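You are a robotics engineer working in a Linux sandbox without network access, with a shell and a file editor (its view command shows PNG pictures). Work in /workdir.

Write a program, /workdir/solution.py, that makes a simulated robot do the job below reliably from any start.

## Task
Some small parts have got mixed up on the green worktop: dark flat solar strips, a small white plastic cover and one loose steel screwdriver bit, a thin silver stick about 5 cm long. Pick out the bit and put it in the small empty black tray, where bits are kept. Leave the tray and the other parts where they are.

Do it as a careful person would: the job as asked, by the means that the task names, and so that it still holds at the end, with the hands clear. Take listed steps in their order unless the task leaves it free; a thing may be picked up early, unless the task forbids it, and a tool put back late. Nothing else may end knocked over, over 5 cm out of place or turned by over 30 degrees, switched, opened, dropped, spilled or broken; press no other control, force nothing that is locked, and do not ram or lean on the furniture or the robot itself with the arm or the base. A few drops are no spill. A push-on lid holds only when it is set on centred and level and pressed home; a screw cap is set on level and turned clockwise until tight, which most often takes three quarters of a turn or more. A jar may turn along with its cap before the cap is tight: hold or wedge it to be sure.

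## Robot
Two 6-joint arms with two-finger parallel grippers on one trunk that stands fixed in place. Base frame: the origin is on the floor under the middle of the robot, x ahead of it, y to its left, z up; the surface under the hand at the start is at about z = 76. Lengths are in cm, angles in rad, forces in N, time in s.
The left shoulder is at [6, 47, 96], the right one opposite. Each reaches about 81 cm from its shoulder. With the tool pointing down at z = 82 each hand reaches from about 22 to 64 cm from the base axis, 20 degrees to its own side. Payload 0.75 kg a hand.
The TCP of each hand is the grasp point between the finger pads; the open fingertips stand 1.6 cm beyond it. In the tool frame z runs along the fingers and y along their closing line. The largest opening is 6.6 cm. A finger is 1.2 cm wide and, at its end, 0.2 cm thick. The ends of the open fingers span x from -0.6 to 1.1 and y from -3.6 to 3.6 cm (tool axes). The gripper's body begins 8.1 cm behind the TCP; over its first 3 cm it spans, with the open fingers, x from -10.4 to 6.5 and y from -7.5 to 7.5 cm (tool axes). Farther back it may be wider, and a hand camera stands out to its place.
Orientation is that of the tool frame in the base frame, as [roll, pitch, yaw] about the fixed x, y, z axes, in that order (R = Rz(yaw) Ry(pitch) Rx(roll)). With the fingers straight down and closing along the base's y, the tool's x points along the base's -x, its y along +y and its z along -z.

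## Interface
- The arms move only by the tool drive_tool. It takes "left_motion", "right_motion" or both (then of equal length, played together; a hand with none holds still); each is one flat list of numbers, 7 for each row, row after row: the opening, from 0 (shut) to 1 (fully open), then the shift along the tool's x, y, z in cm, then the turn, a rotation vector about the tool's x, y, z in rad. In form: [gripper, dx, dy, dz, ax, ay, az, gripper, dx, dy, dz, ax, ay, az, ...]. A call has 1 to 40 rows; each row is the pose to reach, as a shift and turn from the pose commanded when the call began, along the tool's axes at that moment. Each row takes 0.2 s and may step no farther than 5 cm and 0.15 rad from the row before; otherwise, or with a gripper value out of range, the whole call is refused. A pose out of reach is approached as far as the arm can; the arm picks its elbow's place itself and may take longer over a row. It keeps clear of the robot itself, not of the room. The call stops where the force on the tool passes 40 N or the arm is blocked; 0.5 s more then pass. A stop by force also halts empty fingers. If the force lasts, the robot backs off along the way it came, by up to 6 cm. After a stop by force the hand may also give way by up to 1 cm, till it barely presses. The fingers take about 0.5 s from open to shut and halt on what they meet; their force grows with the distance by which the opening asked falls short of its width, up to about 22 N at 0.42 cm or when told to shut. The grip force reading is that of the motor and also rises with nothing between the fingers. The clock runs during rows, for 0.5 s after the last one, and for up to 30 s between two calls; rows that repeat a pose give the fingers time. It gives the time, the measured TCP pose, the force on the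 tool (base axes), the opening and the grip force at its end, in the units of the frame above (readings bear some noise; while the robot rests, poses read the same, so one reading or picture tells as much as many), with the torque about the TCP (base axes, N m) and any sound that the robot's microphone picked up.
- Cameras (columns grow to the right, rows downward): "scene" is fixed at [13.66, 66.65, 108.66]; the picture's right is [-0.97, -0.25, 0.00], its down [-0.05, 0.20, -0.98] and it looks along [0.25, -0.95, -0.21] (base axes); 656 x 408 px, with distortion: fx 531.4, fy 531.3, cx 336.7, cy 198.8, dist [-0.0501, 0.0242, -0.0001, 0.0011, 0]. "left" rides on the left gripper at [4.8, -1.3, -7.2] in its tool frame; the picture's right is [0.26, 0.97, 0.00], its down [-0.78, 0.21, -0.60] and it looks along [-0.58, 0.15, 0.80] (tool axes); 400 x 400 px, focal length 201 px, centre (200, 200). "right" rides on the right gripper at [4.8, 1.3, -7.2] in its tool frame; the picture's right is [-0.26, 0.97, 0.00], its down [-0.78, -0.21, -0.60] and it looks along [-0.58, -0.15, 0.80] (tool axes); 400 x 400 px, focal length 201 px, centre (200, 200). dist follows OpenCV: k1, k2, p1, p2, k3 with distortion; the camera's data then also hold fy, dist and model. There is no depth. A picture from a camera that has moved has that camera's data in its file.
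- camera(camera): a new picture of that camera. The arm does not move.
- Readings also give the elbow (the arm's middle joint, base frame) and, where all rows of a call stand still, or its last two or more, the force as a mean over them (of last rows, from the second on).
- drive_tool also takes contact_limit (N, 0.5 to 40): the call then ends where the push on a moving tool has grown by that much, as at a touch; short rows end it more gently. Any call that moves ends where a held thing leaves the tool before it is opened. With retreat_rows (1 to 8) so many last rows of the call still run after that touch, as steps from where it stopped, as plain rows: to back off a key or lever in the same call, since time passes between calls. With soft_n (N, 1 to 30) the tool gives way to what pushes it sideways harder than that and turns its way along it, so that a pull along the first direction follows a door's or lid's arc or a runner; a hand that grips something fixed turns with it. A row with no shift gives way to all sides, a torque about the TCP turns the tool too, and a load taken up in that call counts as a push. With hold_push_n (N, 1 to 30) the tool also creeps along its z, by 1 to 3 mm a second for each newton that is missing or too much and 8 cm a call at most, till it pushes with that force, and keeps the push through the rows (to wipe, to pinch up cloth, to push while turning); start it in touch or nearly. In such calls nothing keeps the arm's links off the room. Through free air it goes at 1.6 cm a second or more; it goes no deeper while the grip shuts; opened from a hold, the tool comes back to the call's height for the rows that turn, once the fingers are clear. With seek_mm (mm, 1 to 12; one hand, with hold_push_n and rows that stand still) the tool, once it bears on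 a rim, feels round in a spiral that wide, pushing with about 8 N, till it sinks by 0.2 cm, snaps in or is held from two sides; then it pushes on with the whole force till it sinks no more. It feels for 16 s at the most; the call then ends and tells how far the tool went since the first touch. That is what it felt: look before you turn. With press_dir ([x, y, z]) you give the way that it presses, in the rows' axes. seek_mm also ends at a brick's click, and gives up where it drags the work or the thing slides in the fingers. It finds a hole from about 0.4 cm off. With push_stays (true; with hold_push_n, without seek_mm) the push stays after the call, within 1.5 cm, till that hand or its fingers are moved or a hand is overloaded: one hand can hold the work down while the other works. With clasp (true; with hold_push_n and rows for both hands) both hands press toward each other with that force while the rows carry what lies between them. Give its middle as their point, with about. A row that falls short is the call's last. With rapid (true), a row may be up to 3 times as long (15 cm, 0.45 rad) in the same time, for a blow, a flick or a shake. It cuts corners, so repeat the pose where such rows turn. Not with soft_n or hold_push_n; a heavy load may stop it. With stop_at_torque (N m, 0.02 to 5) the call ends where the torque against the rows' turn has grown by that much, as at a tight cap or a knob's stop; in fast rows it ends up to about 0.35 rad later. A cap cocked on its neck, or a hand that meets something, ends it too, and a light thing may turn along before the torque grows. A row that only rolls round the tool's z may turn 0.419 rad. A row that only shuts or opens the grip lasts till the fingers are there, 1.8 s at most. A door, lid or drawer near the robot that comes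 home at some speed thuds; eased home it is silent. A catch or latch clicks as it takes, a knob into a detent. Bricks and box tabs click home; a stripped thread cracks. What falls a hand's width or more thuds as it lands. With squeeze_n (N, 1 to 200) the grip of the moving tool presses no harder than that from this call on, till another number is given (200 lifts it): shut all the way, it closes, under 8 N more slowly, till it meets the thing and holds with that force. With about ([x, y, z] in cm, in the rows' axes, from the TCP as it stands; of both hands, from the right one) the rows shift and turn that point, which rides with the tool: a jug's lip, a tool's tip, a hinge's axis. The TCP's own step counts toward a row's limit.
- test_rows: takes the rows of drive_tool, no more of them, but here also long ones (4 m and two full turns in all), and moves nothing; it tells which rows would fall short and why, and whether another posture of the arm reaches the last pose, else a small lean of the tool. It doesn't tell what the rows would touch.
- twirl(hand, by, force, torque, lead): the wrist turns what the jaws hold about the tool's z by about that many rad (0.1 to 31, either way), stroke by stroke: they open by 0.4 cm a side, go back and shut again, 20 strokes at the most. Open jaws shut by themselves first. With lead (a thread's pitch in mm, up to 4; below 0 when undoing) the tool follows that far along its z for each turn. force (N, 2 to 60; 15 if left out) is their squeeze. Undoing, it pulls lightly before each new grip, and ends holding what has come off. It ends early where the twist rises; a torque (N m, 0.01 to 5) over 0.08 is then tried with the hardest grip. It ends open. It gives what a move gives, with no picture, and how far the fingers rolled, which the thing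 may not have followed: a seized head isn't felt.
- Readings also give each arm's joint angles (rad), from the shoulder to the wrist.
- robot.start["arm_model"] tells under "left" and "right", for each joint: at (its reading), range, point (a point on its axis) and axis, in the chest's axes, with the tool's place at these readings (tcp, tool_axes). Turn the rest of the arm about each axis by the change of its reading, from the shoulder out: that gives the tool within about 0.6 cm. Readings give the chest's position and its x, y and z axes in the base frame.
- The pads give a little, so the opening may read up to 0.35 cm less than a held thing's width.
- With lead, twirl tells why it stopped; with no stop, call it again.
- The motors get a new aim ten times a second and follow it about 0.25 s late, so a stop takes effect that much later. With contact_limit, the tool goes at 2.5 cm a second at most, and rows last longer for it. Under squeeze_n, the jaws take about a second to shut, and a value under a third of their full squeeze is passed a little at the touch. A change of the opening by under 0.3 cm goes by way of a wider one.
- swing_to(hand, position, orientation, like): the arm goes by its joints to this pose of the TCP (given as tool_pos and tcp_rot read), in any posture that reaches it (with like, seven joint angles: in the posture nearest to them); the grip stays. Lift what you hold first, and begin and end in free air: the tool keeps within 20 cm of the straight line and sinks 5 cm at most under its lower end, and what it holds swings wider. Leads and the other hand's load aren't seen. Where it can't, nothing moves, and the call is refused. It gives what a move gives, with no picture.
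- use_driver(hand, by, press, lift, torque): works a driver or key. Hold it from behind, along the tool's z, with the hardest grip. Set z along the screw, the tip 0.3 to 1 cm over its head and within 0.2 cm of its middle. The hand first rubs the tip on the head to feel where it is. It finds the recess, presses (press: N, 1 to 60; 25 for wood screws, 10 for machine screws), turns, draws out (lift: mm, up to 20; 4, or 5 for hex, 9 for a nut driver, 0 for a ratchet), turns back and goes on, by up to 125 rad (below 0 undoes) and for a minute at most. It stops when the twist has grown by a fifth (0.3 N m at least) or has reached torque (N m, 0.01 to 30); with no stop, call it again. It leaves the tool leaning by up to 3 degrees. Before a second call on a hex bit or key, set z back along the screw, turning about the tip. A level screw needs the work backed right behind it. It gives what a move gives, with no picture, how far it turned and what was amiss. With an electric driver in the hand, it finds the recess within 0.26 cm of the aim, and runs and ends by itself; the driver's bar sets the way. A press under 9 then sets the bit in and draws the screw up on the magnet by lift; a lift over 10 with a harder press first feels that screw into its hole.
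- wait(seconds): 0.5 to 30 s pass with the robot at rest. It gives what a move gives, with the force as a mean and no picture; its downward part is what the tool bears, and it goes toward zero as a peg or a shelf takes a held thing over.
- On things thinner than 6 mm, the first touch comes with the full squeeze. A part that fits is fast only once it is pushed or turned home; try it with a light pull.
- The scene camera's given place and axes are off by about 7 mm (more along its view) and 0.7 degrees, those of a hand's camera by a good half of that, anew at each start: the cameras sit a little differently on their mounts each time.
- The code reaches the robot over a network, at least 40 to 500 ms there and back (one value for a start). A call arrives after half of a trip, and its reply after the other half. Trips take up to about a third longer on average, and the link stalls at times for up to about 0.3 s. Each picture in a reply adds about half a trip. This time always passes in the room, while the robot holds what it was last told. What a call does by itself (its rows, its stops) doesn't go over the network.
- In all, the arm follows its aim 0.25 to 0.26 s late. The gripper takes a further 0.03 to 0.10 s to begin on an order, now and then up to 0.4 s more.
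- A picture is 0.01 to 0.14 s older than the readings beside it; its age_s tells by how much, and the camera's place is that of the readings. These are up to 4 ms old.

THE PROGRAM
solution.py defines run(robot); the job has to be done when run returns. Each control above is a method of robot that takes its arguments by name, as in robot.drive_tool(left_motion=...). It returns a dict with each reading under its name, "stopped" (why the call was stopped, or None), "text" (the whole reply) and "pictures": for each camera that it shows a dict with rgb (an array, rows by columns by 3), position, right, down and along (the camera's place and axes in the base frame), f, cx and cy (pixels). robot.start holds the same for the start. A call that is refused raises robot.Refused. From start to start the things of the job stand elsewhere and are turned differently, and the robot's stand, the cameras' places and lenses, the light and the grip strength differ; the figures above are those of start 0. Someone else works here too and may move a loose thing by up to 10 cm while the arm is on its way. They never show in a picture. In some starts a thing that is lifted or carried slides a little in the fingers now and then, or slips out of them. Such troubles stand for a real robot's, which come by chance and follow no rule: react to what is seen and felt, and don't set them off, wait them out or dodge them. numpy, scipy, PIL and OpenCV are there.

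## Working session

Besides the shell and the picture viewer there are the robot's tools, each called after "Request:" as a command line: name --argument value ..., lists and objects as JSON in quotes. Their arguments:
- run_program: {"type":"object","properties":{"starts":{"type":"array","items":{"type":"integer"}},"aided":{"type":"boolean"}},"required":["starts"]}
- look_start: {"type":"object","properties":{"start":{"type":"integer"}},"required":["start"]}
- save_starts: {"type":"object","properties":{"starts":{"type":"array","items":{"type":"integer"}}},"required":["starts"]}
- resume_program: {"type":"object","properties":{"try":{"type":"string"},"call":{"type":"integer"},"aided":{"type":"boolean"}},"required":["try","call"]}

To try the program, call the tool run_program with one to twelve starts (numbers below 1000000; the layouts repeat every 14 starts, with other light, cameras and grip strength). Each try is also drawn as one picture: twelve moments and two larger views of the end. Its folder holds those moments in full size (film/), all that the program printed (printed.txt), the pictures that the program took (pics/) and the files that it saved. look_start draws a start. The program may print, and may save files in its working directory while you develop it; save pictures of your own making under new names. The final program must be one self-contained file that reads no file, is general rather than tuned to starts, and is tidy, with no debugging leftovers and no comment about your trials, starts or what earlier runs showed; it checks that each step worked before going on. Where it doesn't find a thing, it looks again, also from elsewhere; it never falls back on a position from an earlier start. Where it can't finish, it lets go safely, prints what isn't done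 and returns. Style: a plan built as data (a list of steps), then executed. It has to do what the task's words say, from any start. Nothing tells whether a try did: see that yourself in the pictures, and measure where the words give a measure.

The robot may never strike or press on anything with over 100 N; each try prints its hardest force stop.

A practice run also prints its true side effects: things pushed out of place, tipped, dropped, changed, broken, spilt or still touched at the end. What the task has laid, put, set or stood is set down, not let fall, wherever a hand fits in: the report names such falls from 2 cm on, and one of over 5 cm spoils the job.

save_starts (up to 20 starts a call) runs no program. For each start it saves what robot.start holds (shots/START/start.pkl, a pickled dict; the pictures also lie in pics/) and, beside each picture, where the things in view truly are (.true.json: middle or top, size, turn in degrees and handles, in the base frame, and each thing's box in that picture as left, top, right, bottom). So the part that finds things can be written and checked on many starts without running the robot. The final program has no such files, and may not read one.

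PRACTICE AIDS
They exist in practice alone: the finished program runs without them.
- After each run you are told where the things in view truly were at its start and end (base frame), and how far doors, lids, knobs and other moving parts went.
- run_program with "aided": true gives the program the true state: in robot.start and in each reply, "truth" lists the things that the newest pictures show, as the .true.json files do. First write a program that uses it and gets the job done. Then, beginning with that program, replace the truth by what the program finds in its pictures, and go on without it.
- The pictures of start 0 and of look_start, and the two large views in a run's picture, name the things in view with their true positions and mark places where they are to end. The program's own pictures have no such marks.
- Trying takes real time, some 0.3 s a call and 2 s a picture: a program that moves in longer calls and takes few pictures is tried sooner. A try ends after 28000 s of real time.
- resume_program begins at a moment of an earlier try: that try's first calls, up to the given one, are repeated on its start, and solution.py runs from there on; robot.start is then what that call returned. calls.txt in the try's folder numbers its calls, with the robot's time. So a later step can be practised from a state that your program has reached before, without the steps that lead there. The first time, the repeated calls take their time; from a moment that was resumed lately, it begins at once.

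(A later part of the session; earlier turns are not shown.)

```bash
cd /workdir && ls && cat build.sh && wc -l src/*.py && cat src/a_head.py src/b_vision.py
```

```text
build.sh
chk.py
dsheet.py
kin.py
maps.py
pics
runs
sheet.py
shots
solution.py
src
start0
sub.py
t2.py
tab.py
tbit.py
testvis.py
tgeo.py
tgrip.py
tips.py
tips2.py
tplan.py
treach.py
truecam.py
ttray.py
vis.py
zoom.py
#!/bin/sh
cd /workdir
cat src/a_head.py src/b_vision.py src/c_arm.py src/d_job.py > vis.py
if [ "$1" = dev ]; then cat vis.py src/z_dev.py > solution.py; else cp vis.py solution.py; fi
python -c "import solution"
  113 src/a_head.py
  287 src/b_vision.py
  242 src/c_arm.py
  262 src/d_job.py
   13 src/y_griptest.py
   52 src/z_dev.py
  969 total
"""Pick the loose screwdriver bit off the worktop and set it down in the black tray.

Lengths are in cm, angles in rad. The hand cameras do all the finding. The arm's
readings are only roughly true, so every target is measured again from close by,
relative to the fingers, and every height is finally taken by a light touch.
"""
from dataclasses import dataclass
from itertools import product

import cv2
import numpy as np
from scipy.ndimage import map_coordinates, maximum_filter1d, uniform_filter1d
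from scipy.spatial.transform import Rotation

# The things
TABLE_Z = 76.0
WORK_AREA = ((20.0, 60.0), (-34.0, 34.0))
BIT_LENGTH, BIT_RADIUS = 5.0, 0.17
TRAY_SIZE = np.array([7.5, 6.0])
TRAY_HEIGHT, TRAY_WALL, TRAY_FLOOR, TRAY_ROUNDING = 2.2, 0.35, 0.4, 0.25
TRAY_INSIDE = TRAY_SIZE - 2 * TRAY_WALL

# The hand, in tool axes. A finger's y counts outward from its pad.
SIDES = {"left": 1, "right": -1}
FULL_OPENING = 6.6
FINGERS_DOWN = np.diag([-1.0, 1.0, -1.0])
CAMERA_PLACE = np.array([4.8, 1.3, -7.2])
CAMERA_RIGHT = np.array([-0.256, 0.967, 0.0])
CAMERA_ALONG = np.array([-0.577, -0.152, 0.803])
GRIP_POINT = np.array([0.65, 0.0, 1.46])
FINGER_END = np.array([[0.8, 0.0, 1.6], [-0.2, 0.0, 1.6]])
FINGER_TAPER = np.array([[0.19, 0.45, -1.0], [-0.33, 0.45, -1.0]])
FINGER_OUTLINE = np.array([[1.39, 1.58, -1.5], [0.81, 0.02, 1.65],
                           [-0.11, -0.07, 1.43], [-1.15, 0.23, -1.5]])
FINGER_HULLS = (
    np.array([[0.85, 0, 1.65], [-0.2, 0, 1.65], [1.75, 2.6, -3.4], [-2.2, 0.3, -5.0], [2.0, 0.2, -5.0]]),
    np.array([[2.35, 0.8, -3.3], [2.35, 2.0, -3.3], [2.9, 0.8, -4.4], [2.9, 2.2, -4.4],
              [2.9, 2.6, -6.5], [-1.0, 0.25, -7.0], [-2.2, 0.25, -5.0]]),
)
BODY_CORNERS = np.array([[x, y, -8.1] for x in (-10.4, 6.5) for y in (-7.5, 7.5)])
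WRIST = np.array([0.0, 0.0, -20.0])

# The arm: distance from shoulder to wrist, and the lag of its six soft joints
EASY_REACH, LOOK_REACH, MAX_REACH = 54.5, 56.0, 57.5
JOINT_SAG = np.array([0, 24, 5, 0, 2, 0]) / 1000
JOINT_PLAY = np.array([3, 21, 7, 3, 4, 4]) / 1000
PLAY_ONSET = 0.002
TOUCH_STEP, BEARING_FORCE = 0.25, 10.0

# Heights of the fingertips over the worktop, openings, and cm per row
LOOK_HEIGHT, CARRY_HEIGHT, RIM_HEIGHT, LAST_HEIGHT = 9.0, 3.5, 3.0, 0.9
PICK_OPENINGS, NARROW_OPENING, LAST_OPENINGS = (2.6, 2.0, 1.4), 1.0, (0.74, 0.42, 0)
HELD_WIDTH, FIRM_SQUEEZE = (0.08, 0.7), 10.0
FREE_PACE, CARRY_PACE, NEAR_PACE = 2.2, 1.4, 0.9

# Places to watch the worktop from: x, y to the hand's own side, height, inward turn, pitch
SURVEY_POSES = [(30.5, 13, 24, 0.45, 0.3), (27, 15, 20, 0.6, 0.1), (40, 14, 20, 0.45, 0.3),
                (33, 22, 22, 0.0, 0.25), (42, 22, 18, 1.3, 0.25)]
PARK_POSE = (34, 29, 24, 1.3, 0.25)

FAINT, SURE = 0.3, 0.55
MAX_CORRECTIONS, MAX_SETBACKS, MAX_REPEATS = 5, 16, 3


class Setback(Exception):
    """A step's check failed; the plan goes on from the step named by `resume`."""

    def __init__(self, reason, resume="free the hands"):
        super().__init__(reason)
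        self.resume = resume


@dataclass
class Thing:
    """Where a thing was seen: its middle, the heading of its long side, and how clearly."""
    xy: np.ndarray
    yaw: float
    score: float
    length: float = 0.0
    base_z: float = TABLE_Z

    def local(self, points):
        return (np.asarray(points) - self.xy) @ plane_turn(self.yaw)

    def ends(self):
        return self.xy + np.outer([-0.5, 0.5], self.length * heading(self.yaw))


def heading(yaw):
    return np.array([np.cos(yaw), np.sin(yaw)])


def plane_turn(yaw):
    return np.array([heading(yaw), heading(yaw + np.pi / 2)]).T


def line_angle(angle):
    """The same undirected line's angle, between -90 and 90 degrees."""
    return (angle + np.pi / 2) % np.pi - np.pi / 2


def unit(vectors):
    return vectors / np.linalg.norm(vectors, axis=-1, keepdims=True)


def both_fingers(points, opening):
    return [(points + [0, opening / 2, 0]) * [1, side, 1] for side in (-1, 1)]


def sample(image, pixels, outside=0.0):
    return map_coordinates(image, [pixels[..., 1], pixels[..., 0]], order=1, cval=outside)


# ---------------------------------------------------------------- seeing

class Mount:
    """How a camera sits on its hand; refined from where the fingers show in its pictures."""

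    def __init__(self, side):
        mirror = np.array([1, -SIDES[side], 1])
        right, along = unit(CAMERA_RIGHT * mirror * mirror[1]), unit(CAMERA_ALONG * mirror)
        self.axes = np.column_stack([right, np.cross(along, right), along])
        self.given = CAMERA_PLACE * mirror
        self.place = self.given

    def project(self, points, picture, place=None):
        seen = (points - (self.place if place is None else place)) @ self.axes
        return seen[..., :2] / seen[..., 2:] * picture["f"] + [picture["cx"] - 0.5, picture["cy"] - 0.5]

    def calibrate(self, picture):
        """Fit the camera's place to the outline of the wide open fingers."""
        light = cv2.GaussianBlur(picture["rgb"][..., 1].astype(np.float32), (0, 0), 0.8)
        level = np.median(light[60:170, 150:250])
        light = np.minimum(light / level, 1)
        points, tangents = [], []
        for turn, outline in zip((1, -1), both_fingers(FINGER_OUTLINE, FULL_OPENING)):
            for a, b, count in zip(outline, outline[1:], (24, 4, 24)):
                points += list(a + np.linspace(0.05, 0.95, count)[:, None] * (b - a))
                tangents += [turn * (b - a)] * count
        points, tangents, best = np.array(points), np.array(tangents), self.given
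        for span, count, gap in ((1.4, 15, 4.0), (0.24, 7, 2.0), (0.08, 7, 1.5)):
            places = best + np.array(list(product(np.linspace(-span, span, count), repeat=3)))[:, None]
            pixels = self.project(points, picture, places)
            along = unit(self.project(points + 0.01 * tangents, picture, places) - pixels)
            outward = gap * along[..., ::-1] * [1, -1]
            contrast = (sample(light, pixels + outward) - sample(light, pixels - outward)).mean(axis=1)
            best = places[contrast.argmax(), 0]
        if contrast.max() > 0.15:
            self.place = best

    def clear_of_fingers(self, picture, opening):
        clear = np.ones(picture["rgb"].shape[:2], np.uint8)
        for hull in FINGER_HULLS:
            for points in both_fingers(hull, opening):
                pixels = np.round(self.project(points, picture)).astype(np.int32)
                cv2.fillConvexPoly(clear, cv2.convexHull(pixels), 0)
        return cv2.erode(clear, np.ones((5, 5), np.uint8)).astype(np.float32)


class View:
    """One picture of a hand camera, with its pose and the colour maps drawn from it."""

    def __init__(self, picture, mount, opening):
        self.axes = np.column_stack([picture["right"], picture["down"], picture["along"]])
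        self.tool_rot = self.axes @ mount.axes.T
        self.tool_pos = picture["position"] - self.tool_rot @ mount.given
        self.place = self.tool_pos + self.tool_rot @ mount.place
        self.lens = np.array([[picture["f"], 0, picture["cx"] - 0.5],
                              [0, picture["f"], picture["cy"] - 0.5], [0, 0, 1]])
        self.clear = mount.clear_of_fingers(picture, opening)

        rgb = picture["rgb"].astype(np.float32)
        red, green, blue = cv2.split(cv2.GaussianBlur(rgb, (0, 0), 1.0))
        chroma = green - (red + blue) / 2
        tint = chroma / (green + 10)
        worktop = (self.clear > 0) & (tint > 0.1) & (tint < 0.4) & (green < 170)
        level, worktop_tint = 85.0, 0.22
        if worktop.sum() > 500:
            level, worktop_tint = np.median(green[worktop]), np.median(tint[worktop])
        self.red = cv2.GaussianBlur(rgb[..., 0], (0, 0), 0.6) / level
        self.shade = np.log(cv2.GaussianBlur(rgb.mean(axis=-1), (0, 0), 0.6) + 0.1 * level)
        self.bright = np.maximum(np.maximum(red, green), blue) / level
        self.chroma = np.clip(chroma / (worktop_tint * level), 0, 1.3)
        self.green = np.clip((tint / worktop_tint - 0.1) / 0.55, 0, 1)
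        vivid = (self.bright > 1.3) & (np.minimum(red, blue) < 0.5 * level * self.bright)
        self.vivid = vivid.astype(np.float32)
        navy = np.clip(((blue - green) / (blue + 10) - 0.12) / 0.12, 0, 1)
        self.grey = (1 - self.green) * (1 - navy) * np.clip((1.9 - self.bright) / 0.4, 0, 1)

    def project(self, points):
        seen = (points - self.place) @ self.axes @ self.lens.T
        return seen[..., :2] / np.maximum(seen[..., 2:], 1e-3)

    def on_plane(self, xy, z):
        return self.project(np.concatenate([xy, np.full(xy.shape[:-1] + (1,), z)], axis=-1))

    def top_view(self, images, grid, z):
        """The images resampled at a grid of places on a level plane."""
        pixels = np.clip(self.on_plane(grid, z), -10, 1e4).astype(np.float32)
        return [cv2.remap(image, pixels, None, cv2.INTER_LINEAR) for image in images]


def plane_grid(middle, yaw, half_length, half_width, step):
    """Places on a turned rectangle; columns run along its heading."""
    along, across = (step * np.arange(-round(h / step), round(h / step) + 1) for h in (half_length, half_width))
    return middle + along[None, :, None] * heading(yaw) + across[:, None, None] * heading(yaw + np.pi / 2)


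def search_window(near, radius):
    """Middle and half sizes of the square round `near`, or of the whole work area."""
    if near is None:
        return np.mean(WORK_AREA, axis=1), np.ptp(WORK_AREA, axis=1) / 2
    return np.asarray(near), np.array([radius, radius])


def ridge(image, gap):
    """How much brighter each row is than the rows `gap` away on both sides."""
    return image - np.maximum(np.roll(image, gap, axis=0), np.roll(image, -gap, axis=0))


def bright_run(profile, seed, threshold, bridge):
    """First and last index of the stretch over `threshold` round `seed`; short gaps are bridged."""
    lit = np.flatnonzero(profile > threshold)
    if not len(lit):
        return seed, seed
    runs = np.split(lit, np.flatnonzero(np.diff(lit) > bridge) + 1)
    run = min(runs, key=lambda r: np.abs(r - seed).min())
    return run[0], run[-1]


def find_bit(view, near=None, radius=12.0, base_z=TABLE_Z):
    """The clearest bright thin line of the bit's length, or None."""
    z, step = base_z + BIT_RADIUS, 0.125
    middle, half = search_window(near, radius)
    candidates = []
    for yaw in np.arange(0, np.pi, np.pi / 30):
        turn = np.abs(plane_turn(yaw))
        grid = plane_grid(middle, yaw, *(half @ turn + 4), step)
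        red, bright, clear, vivid = view.top_view((view.red, view.bright, view.clear, view.vivid), grid, z)
        line = np.clip(ridge(red, 5), -0.2, 1.0) * clear
        beside_glare = np.maximum(np.roll(bright, 7, axis=0), np.roll(bright, -7, axis=0)) > 1.7
        line[beside_glare] = 0
        halves = cv2.blur(line, (17, 1))
        beyond = cv2.blur(np.maximum(line, 0), (9, 1))
        score = (np.minimum(np.roll(halves, 9, axis=1), np.roll(halves, -9, axis=1))
                 - np.maximum(np.roll(beyond, 31, axis=1), np.roll(beyond, -31, axis=1)))
        score[(np.abs(grid - middle) > half).any(axis=-1) | (cv2.blur(vivid, (41, 25)) > 0.1)] = 0
        best = np.unravel_index(score.argmax(), score.shape)
        candidates.append(Thing(grid[best], yaw, float(score[best])))
    for rough in sorted(candidates, key=lambda c: -c.score)[:6]:
        bit = measure_bit(view, rough, base_z) if rough.score > FAINT else None
        if bit:
            return bit
    return None


def measure_bit(view, rough, base_z):
    """Fit the axis and the ends of a line; None unless it is silver and as long as the bit."""
    xy, yaw, step = rough.xy, rough.yaw, 0.05
    for _ in range(2):
        grid = plane_grid(xy, yaw, 4.5, 1.0, step)
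        red, green, clear = view.top_view((view.red, view.green, view.clear), grid, base_z + BIT_RADIUS)
        line = np.maximum(ridge(red, 11) * clear, 0)[13:-13]
        profile = uniform_filter1d(line.max(axis=0), 3)
        seed = len(profile) // 2
        contrast = np.median(profile[seed - 40:seed + 40])
        first, last = bright_run(profile, seed, max(0.3 * contrast, 0.1), 10)
        if last - first < 40:
            return None
        weights = np.maximum(line - 0.5 * line.max(axis=0), 0)[:, first:last + 1] + 1e-9
        places = grid[13:-13, first:last + 1]
        spine = (places * weights[..., None]).sum(axis=0) / weights.sum(axis=0)[:, None]
        dx, dy, x, y = cv2.fitLine(spine.astype(np.float32), cv2.DIST_HUBER, 0.05, 0.01, 0.01).ravel()
        yaw = line_angle(np.arctan2(dy, dx))
        span = (spine - [x, y]) @ heading(yaw)
        xy = np.array([x, y]) + heading(yaw) * (span.max() + span.min()) / 2
    length = float(np.ptp(span))
    greenness = np.average(green[13:-13, first:last + 1], weights=weights)
    if not 0.72 < length / BIT_LENGTH < 1.3 or (greenness > 0.75 and contrast < 0.6):
        return None
    return Thing(xy, yaw, rough.score, length, base_z)


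def find_tray(view, near=None, radius=14.0):
    """The best dark grey box of the tray's size, or None."""
    step, z = 0.25, TABLE_Z + TRAY_HEIGHT
    middle, half = search_window(near, radius)
    inner, outline, outer = (tuple(int(n) // 2 * 2 + 1 for n in (TRAY_SIZE + grow) / step)
                             for grow in (-0.5, 1.0, 3.5))
    evidence = (2 * view.grey - 1) * view.clear
    candidates = []
    for yaw in np.arange(0, np.pi, np.pi / 24):
        grid = plane_grid(middle, yaw, *(half @ np.abs(plane_turn(yaw)) + 6), step)
        (top,) = view.top_view((evidence,), grid, z)
        inside, covered, wide = (cv2.boxFilter(top, -1, size, normalize=False) for size in (inner, outline, outer))
        score = 0.6 * inside / np.prod(inner) - 0.4 * (wide - covered) / (np.prod(outer) - np.prod(outline))
        score[(np.abs(grid - middle) > half).any(axis=-1) | (inside < 0.25 * np.prod(inner))] = 0
        best = np.unravel_index(score.argmax(), score.shape)
        candidates.append(Thing(grid[best], yaw, float(score[best])))
    candidates.sort(key=lambda c: -c.score)
    rough = [c for c in candidates[:3] if c.score > FAINT]
    rough += [Thing(c.xy, c.yaw + np.pi / 2, c.score) for c in rough[:1]]
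    fits = [tray for tray in (measure_tray(view, c) for c in rough) if tray]
    return max(fits, key=lambda tray: tray.score, default=None)


def tray_points(local, pose):
    """Points of the tray's own frame in the base frame; pose is x, y, yaw and its foot's z."""
    return np.concatenate([local[..., :2] @ plane_turn(pose[2]).T + pose[:2], local[..., 2:] + pose[3]], axis=-1)


def tray_edges(view, pose):
    """The tray's edges in this view: points (tray frame), outward picture normals, and their kinds.

    A wall that faces the camera shows its foot against the worktop and its inner lip against
    the floor; any other wall shows its rim against the worktop.
    """
    camera = (view.place[:2] - pose[:2]) @ plane_turn(pose[2])
    points, outward, kinds = [], [], []
    for out, along in (np.eye(3)[axes] * sign for axes in ([0, 1], [1, 0]) for sign in (-1, 1)):
        half, length = np.abs(out[:2]) @ TRAY_SIZE / 2, np.abs(along[:2]) @ TRAY_SIZE
        edges = [("rim", half, TRAY_HEIGHT)]
        if camera @ out[:2] > half:
            edges = [("foot", half - TRAY_ROUNDING, 0), ("lip", half - TRAY_WALL, TRAY_HEIGHT)]
        for kind, distance, z in edges:
            points.append(out * distance + [0, 0, z] + np.linspace(-0.4, 0.4, 20)[:, None] * length * along)
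            outward.append(out)
            kinds.append(kind)
    points = np.array(points)
    pixels, beyond = (view.project(tray_points(p, pose)) for p in (points, points + 0.1 * np.array(outward)[:, None]))
    normals = unit(pixels[:, -1:] - pixels[:, :1])[..., ::-1] * [1, -1]
    return points, normals * np.sign(((beyond - pixels) * normals).sum(axis=-1, keepdims=True)), np.array(kinds)


def edge_strength(view, trail, normals, lips, gap):
    """How much each pixel of the trails across the tray's edges looks like that edge, from 0 to 1."""
    across = normals[:, :, None]
    colour = cv2.GaussianBlur((view.chroma + 2 * view.green) / 3, (0, 0), gap / 3)
    outside, inside = trail + gap * across, trail - gap * across
    strength = (sample(colour, outside) - sample(colour, inside)) * (1 - sample(view.vivid, outside)) / 0.5
    shading = sample(view.shade, (trail + across)[lips]) - sample(view.shade, (trail - across)[lips])
    shading = np.abs(uniform_filter1d(shading, 3, axis=1))
    shading -= np.median(shading, axis=-1, keepdims=True)
    strength[lips] = np.minimum(shading / 0.12, 1) * (1 - sample(colour, outside[lips]))
    return np.clip(strength, 0, 1) * sample(view.clear, outside) * sample(view.clear, inside)


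def measure_tray(view, rough):
    """The pose near `rough` at which the tray's edges match the picture best; None if they do not."""
    pose = first = np.array([*rough.xy, rough.yaw, TABLE_Z])
    sight = np.append(rough.xy, TABLE_Z + TRAY_HEIGHT) - view.place
    scale = view.lens[0, 0] / np.linalg.norm(sight)
    ways = np.array([[1, 0, 0, 0], [0, 1, 0, 0], [0, 0, 0.22, 0], [*1.5 * sight[:2] / sight[2], 0, 1.5]])
    trials = np.array(list(product(range(-5, 6), range(-5, 6), range(-3, 4), range(-2, 3))))
    offsets = np.linspace(-2.5, 2.5, 201) * scale
    for step in (0.28, 0.14, 0.07, 0.03):
        points, normals, kinds = tray_edges(view, pose)
        pixels, lips = view.project(tray_points(points, pose)), kinds == "lip"
        trail = pixels[:, :, None] + offsets[:, None] * normals[:, :, None]
        strength = edge_strength(view, trail, normals, lips, max(1.5, 0.17 * scale))
        weights = np.where(kinds == "foot", 0.5, 1.0)[:, None, None]
        blurred = weights * uniform_filter1d(maximum_filter1d(strength, int(25 * step) * 2 + 1), 3)
        moved = np.array([view.project(tray_points(points, pose + step * way)) for way in ways])
        shifts = np.tensordot(trials, ((moved - pixels) * normals).sum(axis=-1), 1)
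        index = np.clip(np.round((shifts - offsets[0]) / (offsets[1] - offsets[0])).astype(int), 0, len(offsets) - 1)
        poses = pose + step * trials @ ways
        support = np.take_along_axis(blurred, index.transpose(1, 2, 0), axis=-1).sum(axis=(0, 1))
        doubt = (poses - first) ** 2 @ [0.5, 0.5, 0, 4] + 1e3 * (np.abs(poses[:, 3] - TABLE_Z) > 0.9)
        pose = poses[(support - doubt).argmax()]
    matched = strength[..., np.abs(offsets) < max(1.0, 0.1 * scale)].max(axis=-1) > 0.4
    spread = np.linalg.eigvalsh(normals[matched].T @ normals[matched])[0]
    walls = matched[~lips]
    walls[kinds[~lips] == "foot"] |= matched[lips]
    visible = (sample(view.clear, pixels[~lips]) > 0.5).sum()
    floor = plane_grid(pose[:2], pose[2], *(TRAY_INSIDE / 2), 0.25)
    grey, clear = view.top_view((view.grey, view.clear), floor, pose[3] + TRAY_HEIGHT)
    filled = (grey * clear).sum() / max(clear.sum(), 1)
    score = filled * (walls.sum() - 0.7 * max(visible - walls.sum(), 0)) / walls.size
    if score < FAINT or spread < 4 or filled < 0.7:
        return None
    return Thing(pose[:2], line_angle(pose[2]), score, TRAY_SIZE[0], pose[3])


def held_bit_offset(view, axis):
    """How far the held bit's middle lies from the grip point along `axis` (tool axes), or None.

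    `axis` points away from the camera; the end on the camera's side is the one in sight.
    """
    step, out = 0.04, np.arange(0.7, 5.6, 0.04)
    across = np.arange(-0.72, 0.73, step)
    points = GRIP_POINT - out[None, :, None] * axis + across[:, None, None] * [0, 1, 0]
    pixels = view.project(view.tool_pos + points @ view.tool_rot.T)
    line = ridge(sample(view.red, pixels), 8) + 0.3 * ridge(1 - sample(view.green, pixels), 8)
    profile = uniform_filter1d(line[12:-12].max(axis=0), 3)
    first, last = bright_run(profile, 10, 0.14, 8)
    if out[first] > 1.5 or last - first < 8 or out[last] > BIT_LENGTH + 0.3:
        return None
    return BIT_LENGTH / 2 - out[last]
```

```bash
cd /workdir && cat src/c_arm.py
```

```text
# ---------------------------------------------------------------- moving

def tool_rotation(attitude):
    """Fingers down, then leaned along the heading (pitch), across it (roll) and turned (yaw)."""
    return Rotation.from_euler("ZXY", np.asarray(attitude) * [1, 1, -1]).as_matrix() @ FINGERS_DOWN


def rotation_vector(matrix):
    return Rotation.from_matrix(matrix).as_rotvec()


class Chain:
    """The kinematics of an arm's six turning joints, in the base frame."""

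    def __init__(self, start, side):
        model, chest = start["arm_model"][side], np.array(start["chest position"])
        self.used = [i for i, axis in enumerate(model["axis"]) if np.linalg.norm(axis) > 0.5]
        self.zero = np.array(model["at"])[self.used]
        self.points = np.array(model["point"])[self.used] + chest
        self.axes = unit(np.array(model["axis"])[self.used])
        self.tool_pos = np.array(model["tcp"]) + chest
        self.tool_rot = Rotation.from_matrix(np.array(model["tool_axes"]).T).as_matrix()
        self.shoulder = self.points[1]

    def forward(self, joints):
        """The tool's position and rotation, and the Jacobian."""
        rot, shift, axes, points = np.eye(3), np.zeros(3), [], []
        turns = Rotation.from_rotvec(self.axes * (joints - self.zero)[:, None]).as_matrix()
        for axis, point, turn in zip(self.axes, self.points, turns):
            axes.append(rot @ axis)
            points.append(rot @ point + shift)
            shift, rot = shift + rot @ (point - turn @ point), rot @ turn
        pos, axes = rot @ self.tool_pos + shift, np.array(axes)
        return pos, rot @ self.tool_rot, np.vstack([np.cross(axes, pos - points).T, axes.T])

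    def inverse(self, pos, rot, joints):
        for _ in range(40):
            at, turned, jacobian = self.forward(joints)
            error = np.append(pos - at, rotation_vector(rot @ turned.T))
            if np.abs(error).max() < 1e-4:
                return joints
            change = np.linalg.lstsq(jacobian, error, rcond=None)[0]
            joints = joints + change * min(1, 0.3 / np.abs(change).max())
        raise Setback("the arm cannot get there")

    def stretch(self, grip, rot):
        """The distance from shoulder to wrist; takes one pose or many."""
        return np.linalg.norm(grip + rot @ (WRIST - GRIP_POINT) - self.shoulder, axis=-1)


class Arm:
    """One arm, steered by its grip point and attitude (yaw, roll, pitch).

    Each soft joint trails its command by a sag and by a play that changes sides with its
    direction. The commands lead by both, so that the hand follows straight lines.
    """

    def __init__(self, robot, side):
        self.robot, self.side, self.sign = robot, side, SIDES[side]
        self.chain = Chain(robot.start, side)
        self.read(robot.start)
        self.resync()
        self.opening = self.width
        self.mount = Mount(side)
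        if self.width > FULL_OPENING - 0.1:
            self.mount.calibrate(robot.start["pictures"][side])

    def read(self, reply):
        self.width, self.squeeze = reply[f"{self.side}_grip_width"], reply[f"{self.side}_grip_force"]
        self.lift_force = (reply.get(f"{self.side}_mean force") or reply[f"{self.side}_ft_force"])[2]
        pos = np.array(reply[f"{self.side}_tool_pos"])
        self.rot = Rotation.from_euler("xyz", reply[f"{self.side}_tcp_rot"]).as_matrix()
        self.joints = self.chain.inverse(pos, self.rot, np.array(reply[f"{self.side}_joint angles"])[self.chain.used])
        self.grip = pos + self.rot @ GRIP_POINT
        self.attitude = Rotation.from_matrix(self.rot @ FINGERS_DOWN).as_euler("ZXY") * [1, 1, -1]

    def resync(self):
        self.sag, self.play = JOINT_SAG, np.zeros(6)
        self.command, self.wanted = self.joints - self.sag, self.joints

    @property
    def height(self):
        return self.grip[2] - TABLE_Z - BIT_RADIUS

    @property
    def holding(self):
        return self.opening == 0 and HELD_WIDTH[0] < self.width < HELD_WIDTH[1]

    def drive(self, commands):
        """Go through the joint commands, then rest."""
        pos, rot, _ = self.chain.forward(self.command)
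        rows = []
        for command in [*commands, commands[-1], commands[-1]]:
            at, turned, _ = self.chain.forward(command)
            rows += [min(self.opening / FULL_OPENING, 1), *rot.T @ (at - pos), *rotation_vector(rot.T @ turned)]
        try:
            reply = self.robot.drive_tool(**{f"{self.side}_motion": [float(value) for value in rows]})
        except self.robot.Refused as refusal:
            raise Setback(f"a move was refused: {refusal}") from refusal
        self.command = commands[-1]
        self.read(reply)
        if reply["stopped"] or "out of reach" in reply["text"]:
            self.resync()
            raise Setback(reply["stopped"] or "a pose was out of reach")

    def lead(self, grip, attitude):
        """The joint command that brings the hand from the last wanted pose to this one."""
        rot = tool_rotation(attitude)
        joints = self.chain.inverse(grip - rot @ GRIP_POINT, rot, self.wanted)
        change = joints - self.wanted
        self.play = np.clip(self.play + change / PLAY_ONSET, -1, 1)
        self.wanted = joints
        return joints - self.sag + JOINT_PLAY * self.play

    def move(self, grip, attitude=None, pace=FREE_PACE):
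        """A straight move, `pace` cm a row; afterwards the joints' sag is taken anew."""
        start = np.append(self.grip, self.attitude)
        goal = np.append(grip, self.attitude if attitude is None else attitude)
        way = goal - start
        count = int(max(np.linalg.norm(way[:3]) / pace, np.abs(way[3:]).sum() / 0.06)) + 1
        for chunk in np.array_split(np.arange(1, count + 1), -(-count // 30)):
            self.wanted = self.joints
            self.drive([self.lead(*np.split(start + way * k / count, 2)) for k in chunk])
        if self.grip[2] > goal[2] + 0.5 and self.lift_force > BEARING_FORCE:
            raise Setback("the hand bears on something")
        self.sag = self.joints - self.command + JOINT_PLAY * self.play

    def rise_to(self, height):
        if self.height < height - 0.5:
            self.move(self.grip + [0, 0, height - self.height], pace=NEAR_PACE)

    def set_opening(self, *openings):
        """Bring the fingers to rest at each of the openings in turn."""
        for self.opening in openings:
            self.drive([self.command] * 2)

    def touch_down(self):
        """Sink in small steps until the fingertips bear lightly on something; gives that height."""
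        self.wanted = self.joints
        goal, attitude, free_force, lag = self.grip.copy(), self.attitude, 5.0, 0.0
        while self.height > -1.5:
            before = self.grip[2]
            goal[2] -= TOUCH_STEP
            self.drive([self.lead(goal, attitude)])
            if before - self.grip[2] > 0.8 * TOUCH_STEP:
                free_force, lag = max(self.lift_force, 5.0), self.grip[2] - goal[2]
                continue
            behind = self.grip[2] - goal[2] - lag
            if (behind > 0.2 and self.lift_force > free_force + 1.8) or behind > 0.9:
                return self.height
        raise Setback("the fingers met nothing where the surface should be")

    def ease_off(self, lean=0.0):
        """Take the push off the fingertips; a share `lean` of the joints' play keeps them down."""
        self.play = lean * self.play
        self.drive([self.joints - self.sag + JOINT_PLAY * self.play])

    def look(self):
        return View(self.robot.camera(camera=self.side)["pictures"][self.side], self.mount, self.width)

    def look_at(self, xy, attitude, height, pace=FREE_PACE):
        """Look down on a place from `height`, or from as near to it as the arm reaches with ease."""
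        self.rise_to(height - 0.5)
        grip = over(xy - 0.7 * height * np.tan(attitude[2]) * heading(attitude[0]), height)
        while self.chain.stretch(grip, tool_rotation(attitude)) > LOOK_REACH:
            grip[:2] += 0.25 * unit(self.chain.shoulder[:2] - grip[:2])
        self.move(grip, attitude, pace)
        return self.look()

    def watch_from(self, x, y, height, turn, pitch):
        self.rise_to(LOOK_HEIGHT)
        self.opening = FULL_OPENING
        self.move(over([x, self.sign * y], height), [-self.sign * turn, 0, pitch])


def over(xy, height):
    """The grip point's place when the fingertips are `height` over the worktop."""
    return np.append(xy, TABLE_Z + BIT_RADIUS + height)


def bit_axis(rot, yaw):
    """The level line of heading `yaw`, in tool axes."""
    return np.append(heading(yaw), 0) @ rot


# ---------------------------------------------------------------- planning

@dataclass
class Pose:
    xy: np.ndarray
    attitude: np.ndarray
    cost: float


def posture_cost(chain, grips, rots):
    """Grows as the arm nears full stretch and as the gripper's body nears the worktop."""
    stretch = chain.stretch(grips, rots)
    body = ((BODY_CORNERS - GRIP_POINT) @ rots[:, 2].T).min(axis=0)
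    cost = 0.5 * np.maximum(stretch - EASY_REACH, 0) + 0.4 * np.maximum(5.0 - body, 0)
    return np.where((stretch > MAX_REACH) | (body < 2.5), np.inf, cost)


def tray_fit(tray, rots, axes, offset):
    """For each rotation: the grip's place that centres bit and fingers in the tray, and the room left."""
    points = [(offset + end * BIT_LENGTH / 2) * axes for end in (-1, 1)]
    for tips, taper in zip(both_fingers(FINGER_END + [0, 0.05, 0], NARROW_OPENING), both_fingers(FINGER_TAPER, 0)):
        for tip, edge in zip(tips - GRIP_POINT, taper):
            tip, edge = rots @ tip, rots @ edge
            points += [tip, tip + edge * (TRAY_HEIGHT - TRAY_FLOOR - tip[:, 2:]) / edge[:, 2:]]
    local = np.array(points)[..., :2] @ plane_turn(tray.yaw)
    low, high = local.min(axis=0), local.max(axis=0)
    return tray.xy - (low + high) / 2 @ plane_turn(tray.yaw).T, (TRAY_INSIDE - high + low).min(axis=1) / 2


def plan_place(chain, tray, axis, offset, yaw):
    """The best pose to set down a bit held along `axis` (tool axes), coming from heading `yaw`."""
    pitch = np.arctan2(axis[2], -axis[0])
    attitudes = np.array(list(product(np.radians(np.arange(-120, 121, 4)), np.linspace(-0.5, 0.5, 21),
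                                      pitch + np.array([0, 0.08, 0.16]))))
    rots = tool_rotation(attitudes)
    places, room = tray_fit(tray, rots, rots @ axis, offset)
    grips = np.column_stack([places, np.full(len(places), TABLE_Z + TRAY_FLOOR)])
    cost = (posture_cost(chain, grips, rots) + np.where(room < 0.3, np.inf, 5 * np.maximum(1.1 - room, 0))
            + np.abs(attitudes - [yaw, 0, pitch]) @ [0.2, 1.5, 4.0])
    best = cost.argmin()
    return Pose(places[best], attitudes[best], cost[best])


def plan_pick(chain, bit, tray):
    """The pose to take the bit in that also suits setting it down in the tray."""
    best = Pose(bit.xy, np.zeros(3), np.inf)
    for yaw, pitch in product(bit.yaw + np.array([-np.pi, 0, np.pi]), np.arange(0.15, 0.66, 0.05)):
        if abs(yaw) < np.radians(120):
            attitudes = np.array([[yaw, roll, pitch] for roll in np.linspace(-0.2, 0.2, 9)])
            rots = tool_rotation(attitudes)
            cost = (posture_cost(chain, over(bit.xy, 0), rots) + np.abs(attitudes) @ [0.2, 6.0, 2.0]
                    + min(plan_place(chain, tray, bit_axis(rots[0], yaw), 0.0, yaw).cost, 20))
            if cost.min() < best.cost:
                best = Pose(bit.xy, attitudes[cost.argmin()], cost.min())
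    return best
```

```bash
cd /workdir && cat src/d_job.py
```

```text
def free_grip(view, bit):
    """The widest opening, and the place along the bit, at which both fingers meet bare worktop."""
    for opening, shift in product(PICK_OPENINGS, (0.0, -1.0, 1.0)):
        grid = plane_grid(bit.xy + shift * heading(bit.yaw), bit.yaw, 1.0, opening / 2 + 0.9, 0.1)
        (green,) = view.top_view((view.green,), grid, TABLE_Z)
        if (green[np.abs(bit.local(grid)[..., 1]) > 0.55] < 0.3).mean() < 0.06:
            return opening, shift
    return PICK_OPENINGS[-1], 0.0


def lies_in(view, bit, tray):
    """Whether both ends of the bit show on the tray's floor, through its opening."""
    ends = np.column_stack([bit.ends(), [bit.base_z + BIT_RADIUS] * 2])
    sight = ends - view.place
    crossings = [view.place + sight * (tray.base_z + rise - view.place[2]) / sight[:, 2:]
                 for rise in (TRAY_FLOOR + BIT_RADIUS, TRAY_HEIGHT)]
    return bool((np.abs(tray.local(np.array(crossings)[..., :2])) < TRAY_SIZE / 2).all())


def clearest(things):
    return max(filter(None, things), key=lambda thing: thing.score, default=None)


def has_moved(before, now):
    return np.linalg.norm(now.xy - before.xy) > 3.0 or abs(line_angle(now.yaw - before.yaw)) > 0.3


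# ---------------------------------------------------------------- the job

class Job:
    """What is known so far, and the steps of the plan. Each step checks its own outcome."""

    def __init__(self, robot):
        self.arms = [Arm(robot, side) for side in SIDES]
        self.arm, self.other = self.arms
        self.bit = self.tray = self.pick = self.place = None
        self.shift = self.offset = 0.0
        self.axis = None

    def free_hands(self):
        """Set a bit that is still held back where it was taken, and lift both hands clear."""
        if self.arm.holding:
            self.arm.rise_to(CARRY_HEIGHT)
            self.arm.move(over(self.pick.xy, RIM_HEIGHT), self.pick.attitude, CARRY_PACE)
            self.arm.touch_down()
        if self.arm.opening < NARROW_OPENING:
            self.let_go()
        for arm in self.arms:
            arm.rise_to(LOOK_HEIGHT)

    def survey(self):
        """Look with both hands, from one pair of places after another, till bit and tray are seen."""
        bits, trays = [], []
        for pose in SURVEY_POSES:
            for arm in sorted(self.arms, key=lambda arm: arm.sign * arm.grip[1]):
                arm.watch_from(*pose)
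            for view in [arm.look() for arm in self.arms]:
                bits.append(find_bit(view))
                trays.append(find_tray(view))
            self.bit, self.tray = clearest(bits), clearest(trays)
            if self.bit and self.tray and min(self.bit.score, self.tray.score) > SURE:
                return
        if not (self.bit and self.tray):
            raise Setback(f"the {'tray' if self.bit else 'bit'} was not found")

    def choose_hand(self):
        picks = {arm: plan_pick(arm.chain, self.bit, self.tray) for arm in self.arms}
        self.arm, self.other = sorted(self.arms, key=lambda arm: picks[arm].cost)
        self.pick = picks[self.arm]
        if np.isinf(self.pick.cost):
            raise Setback("neither hand reaches the bit")
        self.other.watch_from(*PARK_POSE)

    def see_bit(self, view, radius, resume):
        """Take the bit's place anew, with its heading along the hand's."""
        bit = find_bit(view, self.bit.xy, radius, self.bit.base_z)
        if not bit:
            raise Setback("the bit is not where it was", resume)
        bit.yaw = self.arm.attitude[0] + line_angle(bit.yaw - self.arm.attitude[0])
        moved, self.bit = has_moved(self.bit, bit), bit
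        if moved:
            raise Setback("the bit has been moved", "choose a hand")

    def hover(self):
        self.arm.rise_to(LOOK_HEIGHT)
        self.arm.opening = FULL_OPENING
        view = self.arm.look_at(self.pick.xy, self.pick.attitude, LOOK_HEIGHT)
        self.see_bit(view, 12.0, "free the hands")
        tray = find_tray(view, self.tray.xy)
        if tray and tray.score > SURE:
            self.tray = tray
        if tray and lies_in(view, self.bit, tray):
            raise Setback("the bit lies in the tray already", "check")
        self.arm.opening, self.shift = free_grip(view, self.bit)
        self.pick = plan_pick(self.arm.chain, self.bit, self.tray)
        if np.isinf(self.pick.cost):
            raise Setback("the bit is out of this hand's reach", "choose a hand")

    def aim_at_bit(self, height, tolerance):
        arm, pick = self.arm, self.pick
        for _ in range(MAX_CORRECTIONS):
            pick.xy = self.bit.xy + self.shift * heading(self.bit.yaw)
            pick.attitude[0] += line_angle(self.bit.yaw - pick.attitude[0])
            arm.move(over(pick.xy, height), pick.attitude, NEAR_PACE)
            self.see_bit(arm.look(), 3.5, "hover")
            along, across = self.bit.local(arm.grip[:2]) - [self.shift, 0]
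            if np.hypot(along / 2, across) < tolerance and abs(self.bit.yaw - arm.attitude[0]) < 0.1:
                return
        raise Setback("the fingers do not line up with the bit", "hover")

    def touch_worktop(self):
        arm = self.arm
        if arm.touch_down() > TRAY_FLOOR + 0.8:
            raise Setback("the fingers landed on something", "hover")
        along, across = self.bit.local(arm.grip[:2])
        if abs(across) > arm.width / 2 - 0.2 or abs(along) > 1.8:
            raise Setback("the bit is not between the fingers", "hover")
        self.offset = -along

    def grip(self):
        """Half close, find the worktop again with both tips, and shut while they barely touch it."""
        arm = self.arm
        arm.ease_off(lean=0.8)
        arm.set_opening(*np.arange(NARROW_OPENING, arm.opening - 0.1, 0.55)[::-1])
        arm.touch_down()
        arm.ease_off(lean=0.9)
        arm.set_opening(*LAST_OPENINGS)
        if not arm.holding or arm.squeeze < FIRM_SQUEEZE:
            arm.set_opening(PICK_OPENINGS[-1])
            raise Setback("the fingers did not shut on the bit", "hover")
        self.axis = bit_axis(arm.rot, arm.attitude[0])

    def check_hold(self, view=None):
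        """The bit must still be in the fingers; a picture tells how far it has slid."""
        if not self.arm.holding:
            raise Setback("the bit slipped out")
        offset = view and held_bit_offset(view, self.axis)
        if offset is not None:
            self.offset = offset

    def lift(self):
        self.arm.rise_to(CARRY_HEIGHT)
        self.check_hold(self.arm.look())

    def plan_place(self):
        self.place = plan_place(self.arm.chain, self.tray, self.axis, self.offset, self.arm.attitude[0])
        if np.isinf(self.place.cost):
            raise Setback("the tray is out of reach with this hold")

    def carry(self):
        self.plan_place()
        view = self.arm.look_at(self.place.xy, self.place.attitude, CARRY_HEIGHT, CARRY_PACE)
        self.check_hold(view)
        below = find_tray(view, self.tray.xy)
        tray = below or find_tray(self.other.look(), self.tray.xy)
        if not tray:
            raise Setback("the tray is not where it was")
        moved, self.tray = not below or has_moved(self.tray, tray), tray
        if moved:
            raise Setback("the tray has been moved", "carry")
        self.plan_place()

    def aim_at_tray(self, height, tolerance):
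        arm, place = self.arm, self.place
        for _ in range(MAX_CORRECTIONS):
            arm.move(over(place.xy, height), place.attitude, NEAR_PACE)
            view = arm.look()
            self.check_hold(view)
            tray = measure_tray(view, self.tray)
            if not tray or has_moved(self.tray, tray):
                raise Setback("the tray is not under the hand", "carry")
            self.tray = tray
            (place.xy,), (room,) = tray_fit(tray, arm.rot[None], (arm.rot @ self.axis)[None], self.offset)
            if room < 0.15:
                raise Setback("bit and fingers do not fit in this way", "carry")
            if np.linalg.norm(place.xy - arm.grip[:2]) < tolerance:
                return
        raise Setback("the bit does not line up with the tray", "carry")

    def let_go(self):
        self.arm.ease_off()
        self.arm.set_opening(NARROW_OPENING)
        if self.arm.width < HELD_WIDTH[1]:
            raise Setback("the fingers did not open")

    def set_down(self):
        if self.arm.touch_down() > TRAY_FLOOR + 0.9:
            raise Setback("the hand stopped short of the tray's floor", "carry")
        self.let_go()
        self.arm.rise_to(LOOK_HEIGHT)

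    def check(self):
        """Look into the tray, from other sides if need be, till the bit is seen lying in it."""
        arm = self.arm
        outward = self.tray.xy - arm.chain.shoulder[:2]
        facing = np.arctan2(outward[1], outward[0])
        for attitude in (arm.attitude, *([facing + turn, 0, 0.2] for turn in (0, -0.8, 0.8))):
            view = arm.look_at(self.tray.xy, attitude, LOOK_HEIGHT)
            tray = find_tray(view, self.tray.xy)
            bit = tray and find_bit(view, tray.xy, 4.0, tray.base_z + TRAY_FLOOR)
            if bit and lies_in(view, bit, tray):
                return
        raise Setback("the bit is not seen lying in the tray")

    def withdraw(self):
        for arm in self.arms:
            arm.watch_from(*PARK_POSE)


PLAN = [
    ("free the hands", Job.free_hands),
    ("survey", Job.survey),
    ("choose a hand", Job.choose_hand),
    ("hover", Job.hover),
    ("aim at the bit", Job.aim_at_bit, RIM_HEIGHT, 0.6),
    ("straddle the bit", Job.aim_at_bit, LAST_HEIGHT, 0.4),
    ("touch the worktop", Job.touch_worktop),
    ("grip", Job.grip),
    ("lift", Job.lift),
    ("carry", Job.carry),
    ("aim at the tray", Job.aim_at_tray, RIM_HEIGHT, 0.4),
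    ("enter the tray", Job.aim_at_tray, TRAY_FLOOR + LAST_HEIGHT, 0.5),
    ("set down", Job.set_down),
    ("check", Job.check),
    ("withdraw", Job.withdraw),
]
WIND_UP = [
    ("free the hands", Job.free_hands),
    ("withdraw", Job.withdraw),
]


def execute(plan, job, setbacks_allowed):
    """Run the steps in order; tells whether the plan got to its end.

    A setback goes back to the step it names, or to the beginning if the same step keeps failing.
    """
    names = [step[0] for step in plan]
    index, setbacks = 0, []
    while index < len(plan):
        name, action, *arguments = plan[index]
        try:
            action(job, *arguments)
            index += 1
        except Setback as setback:
            print(f"{name}: {setback}")
            setbacks.append(name)
            if len(setbacks) > setbacks_allowed:
                return False
            index = names.index(setback.resume) if setbacks.count(name) % MAX_REPEATS else 0
    return True


def run(robot):
    job = Job(robot)
    if execute(PLAN, job, MAX_SETBACKS):
        print("Done: the bit lies in the tray.")
    else:
        execute(WIND_UP, job, 3)
        print("Not done: the bit has not been seen lying in the tray.")
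```

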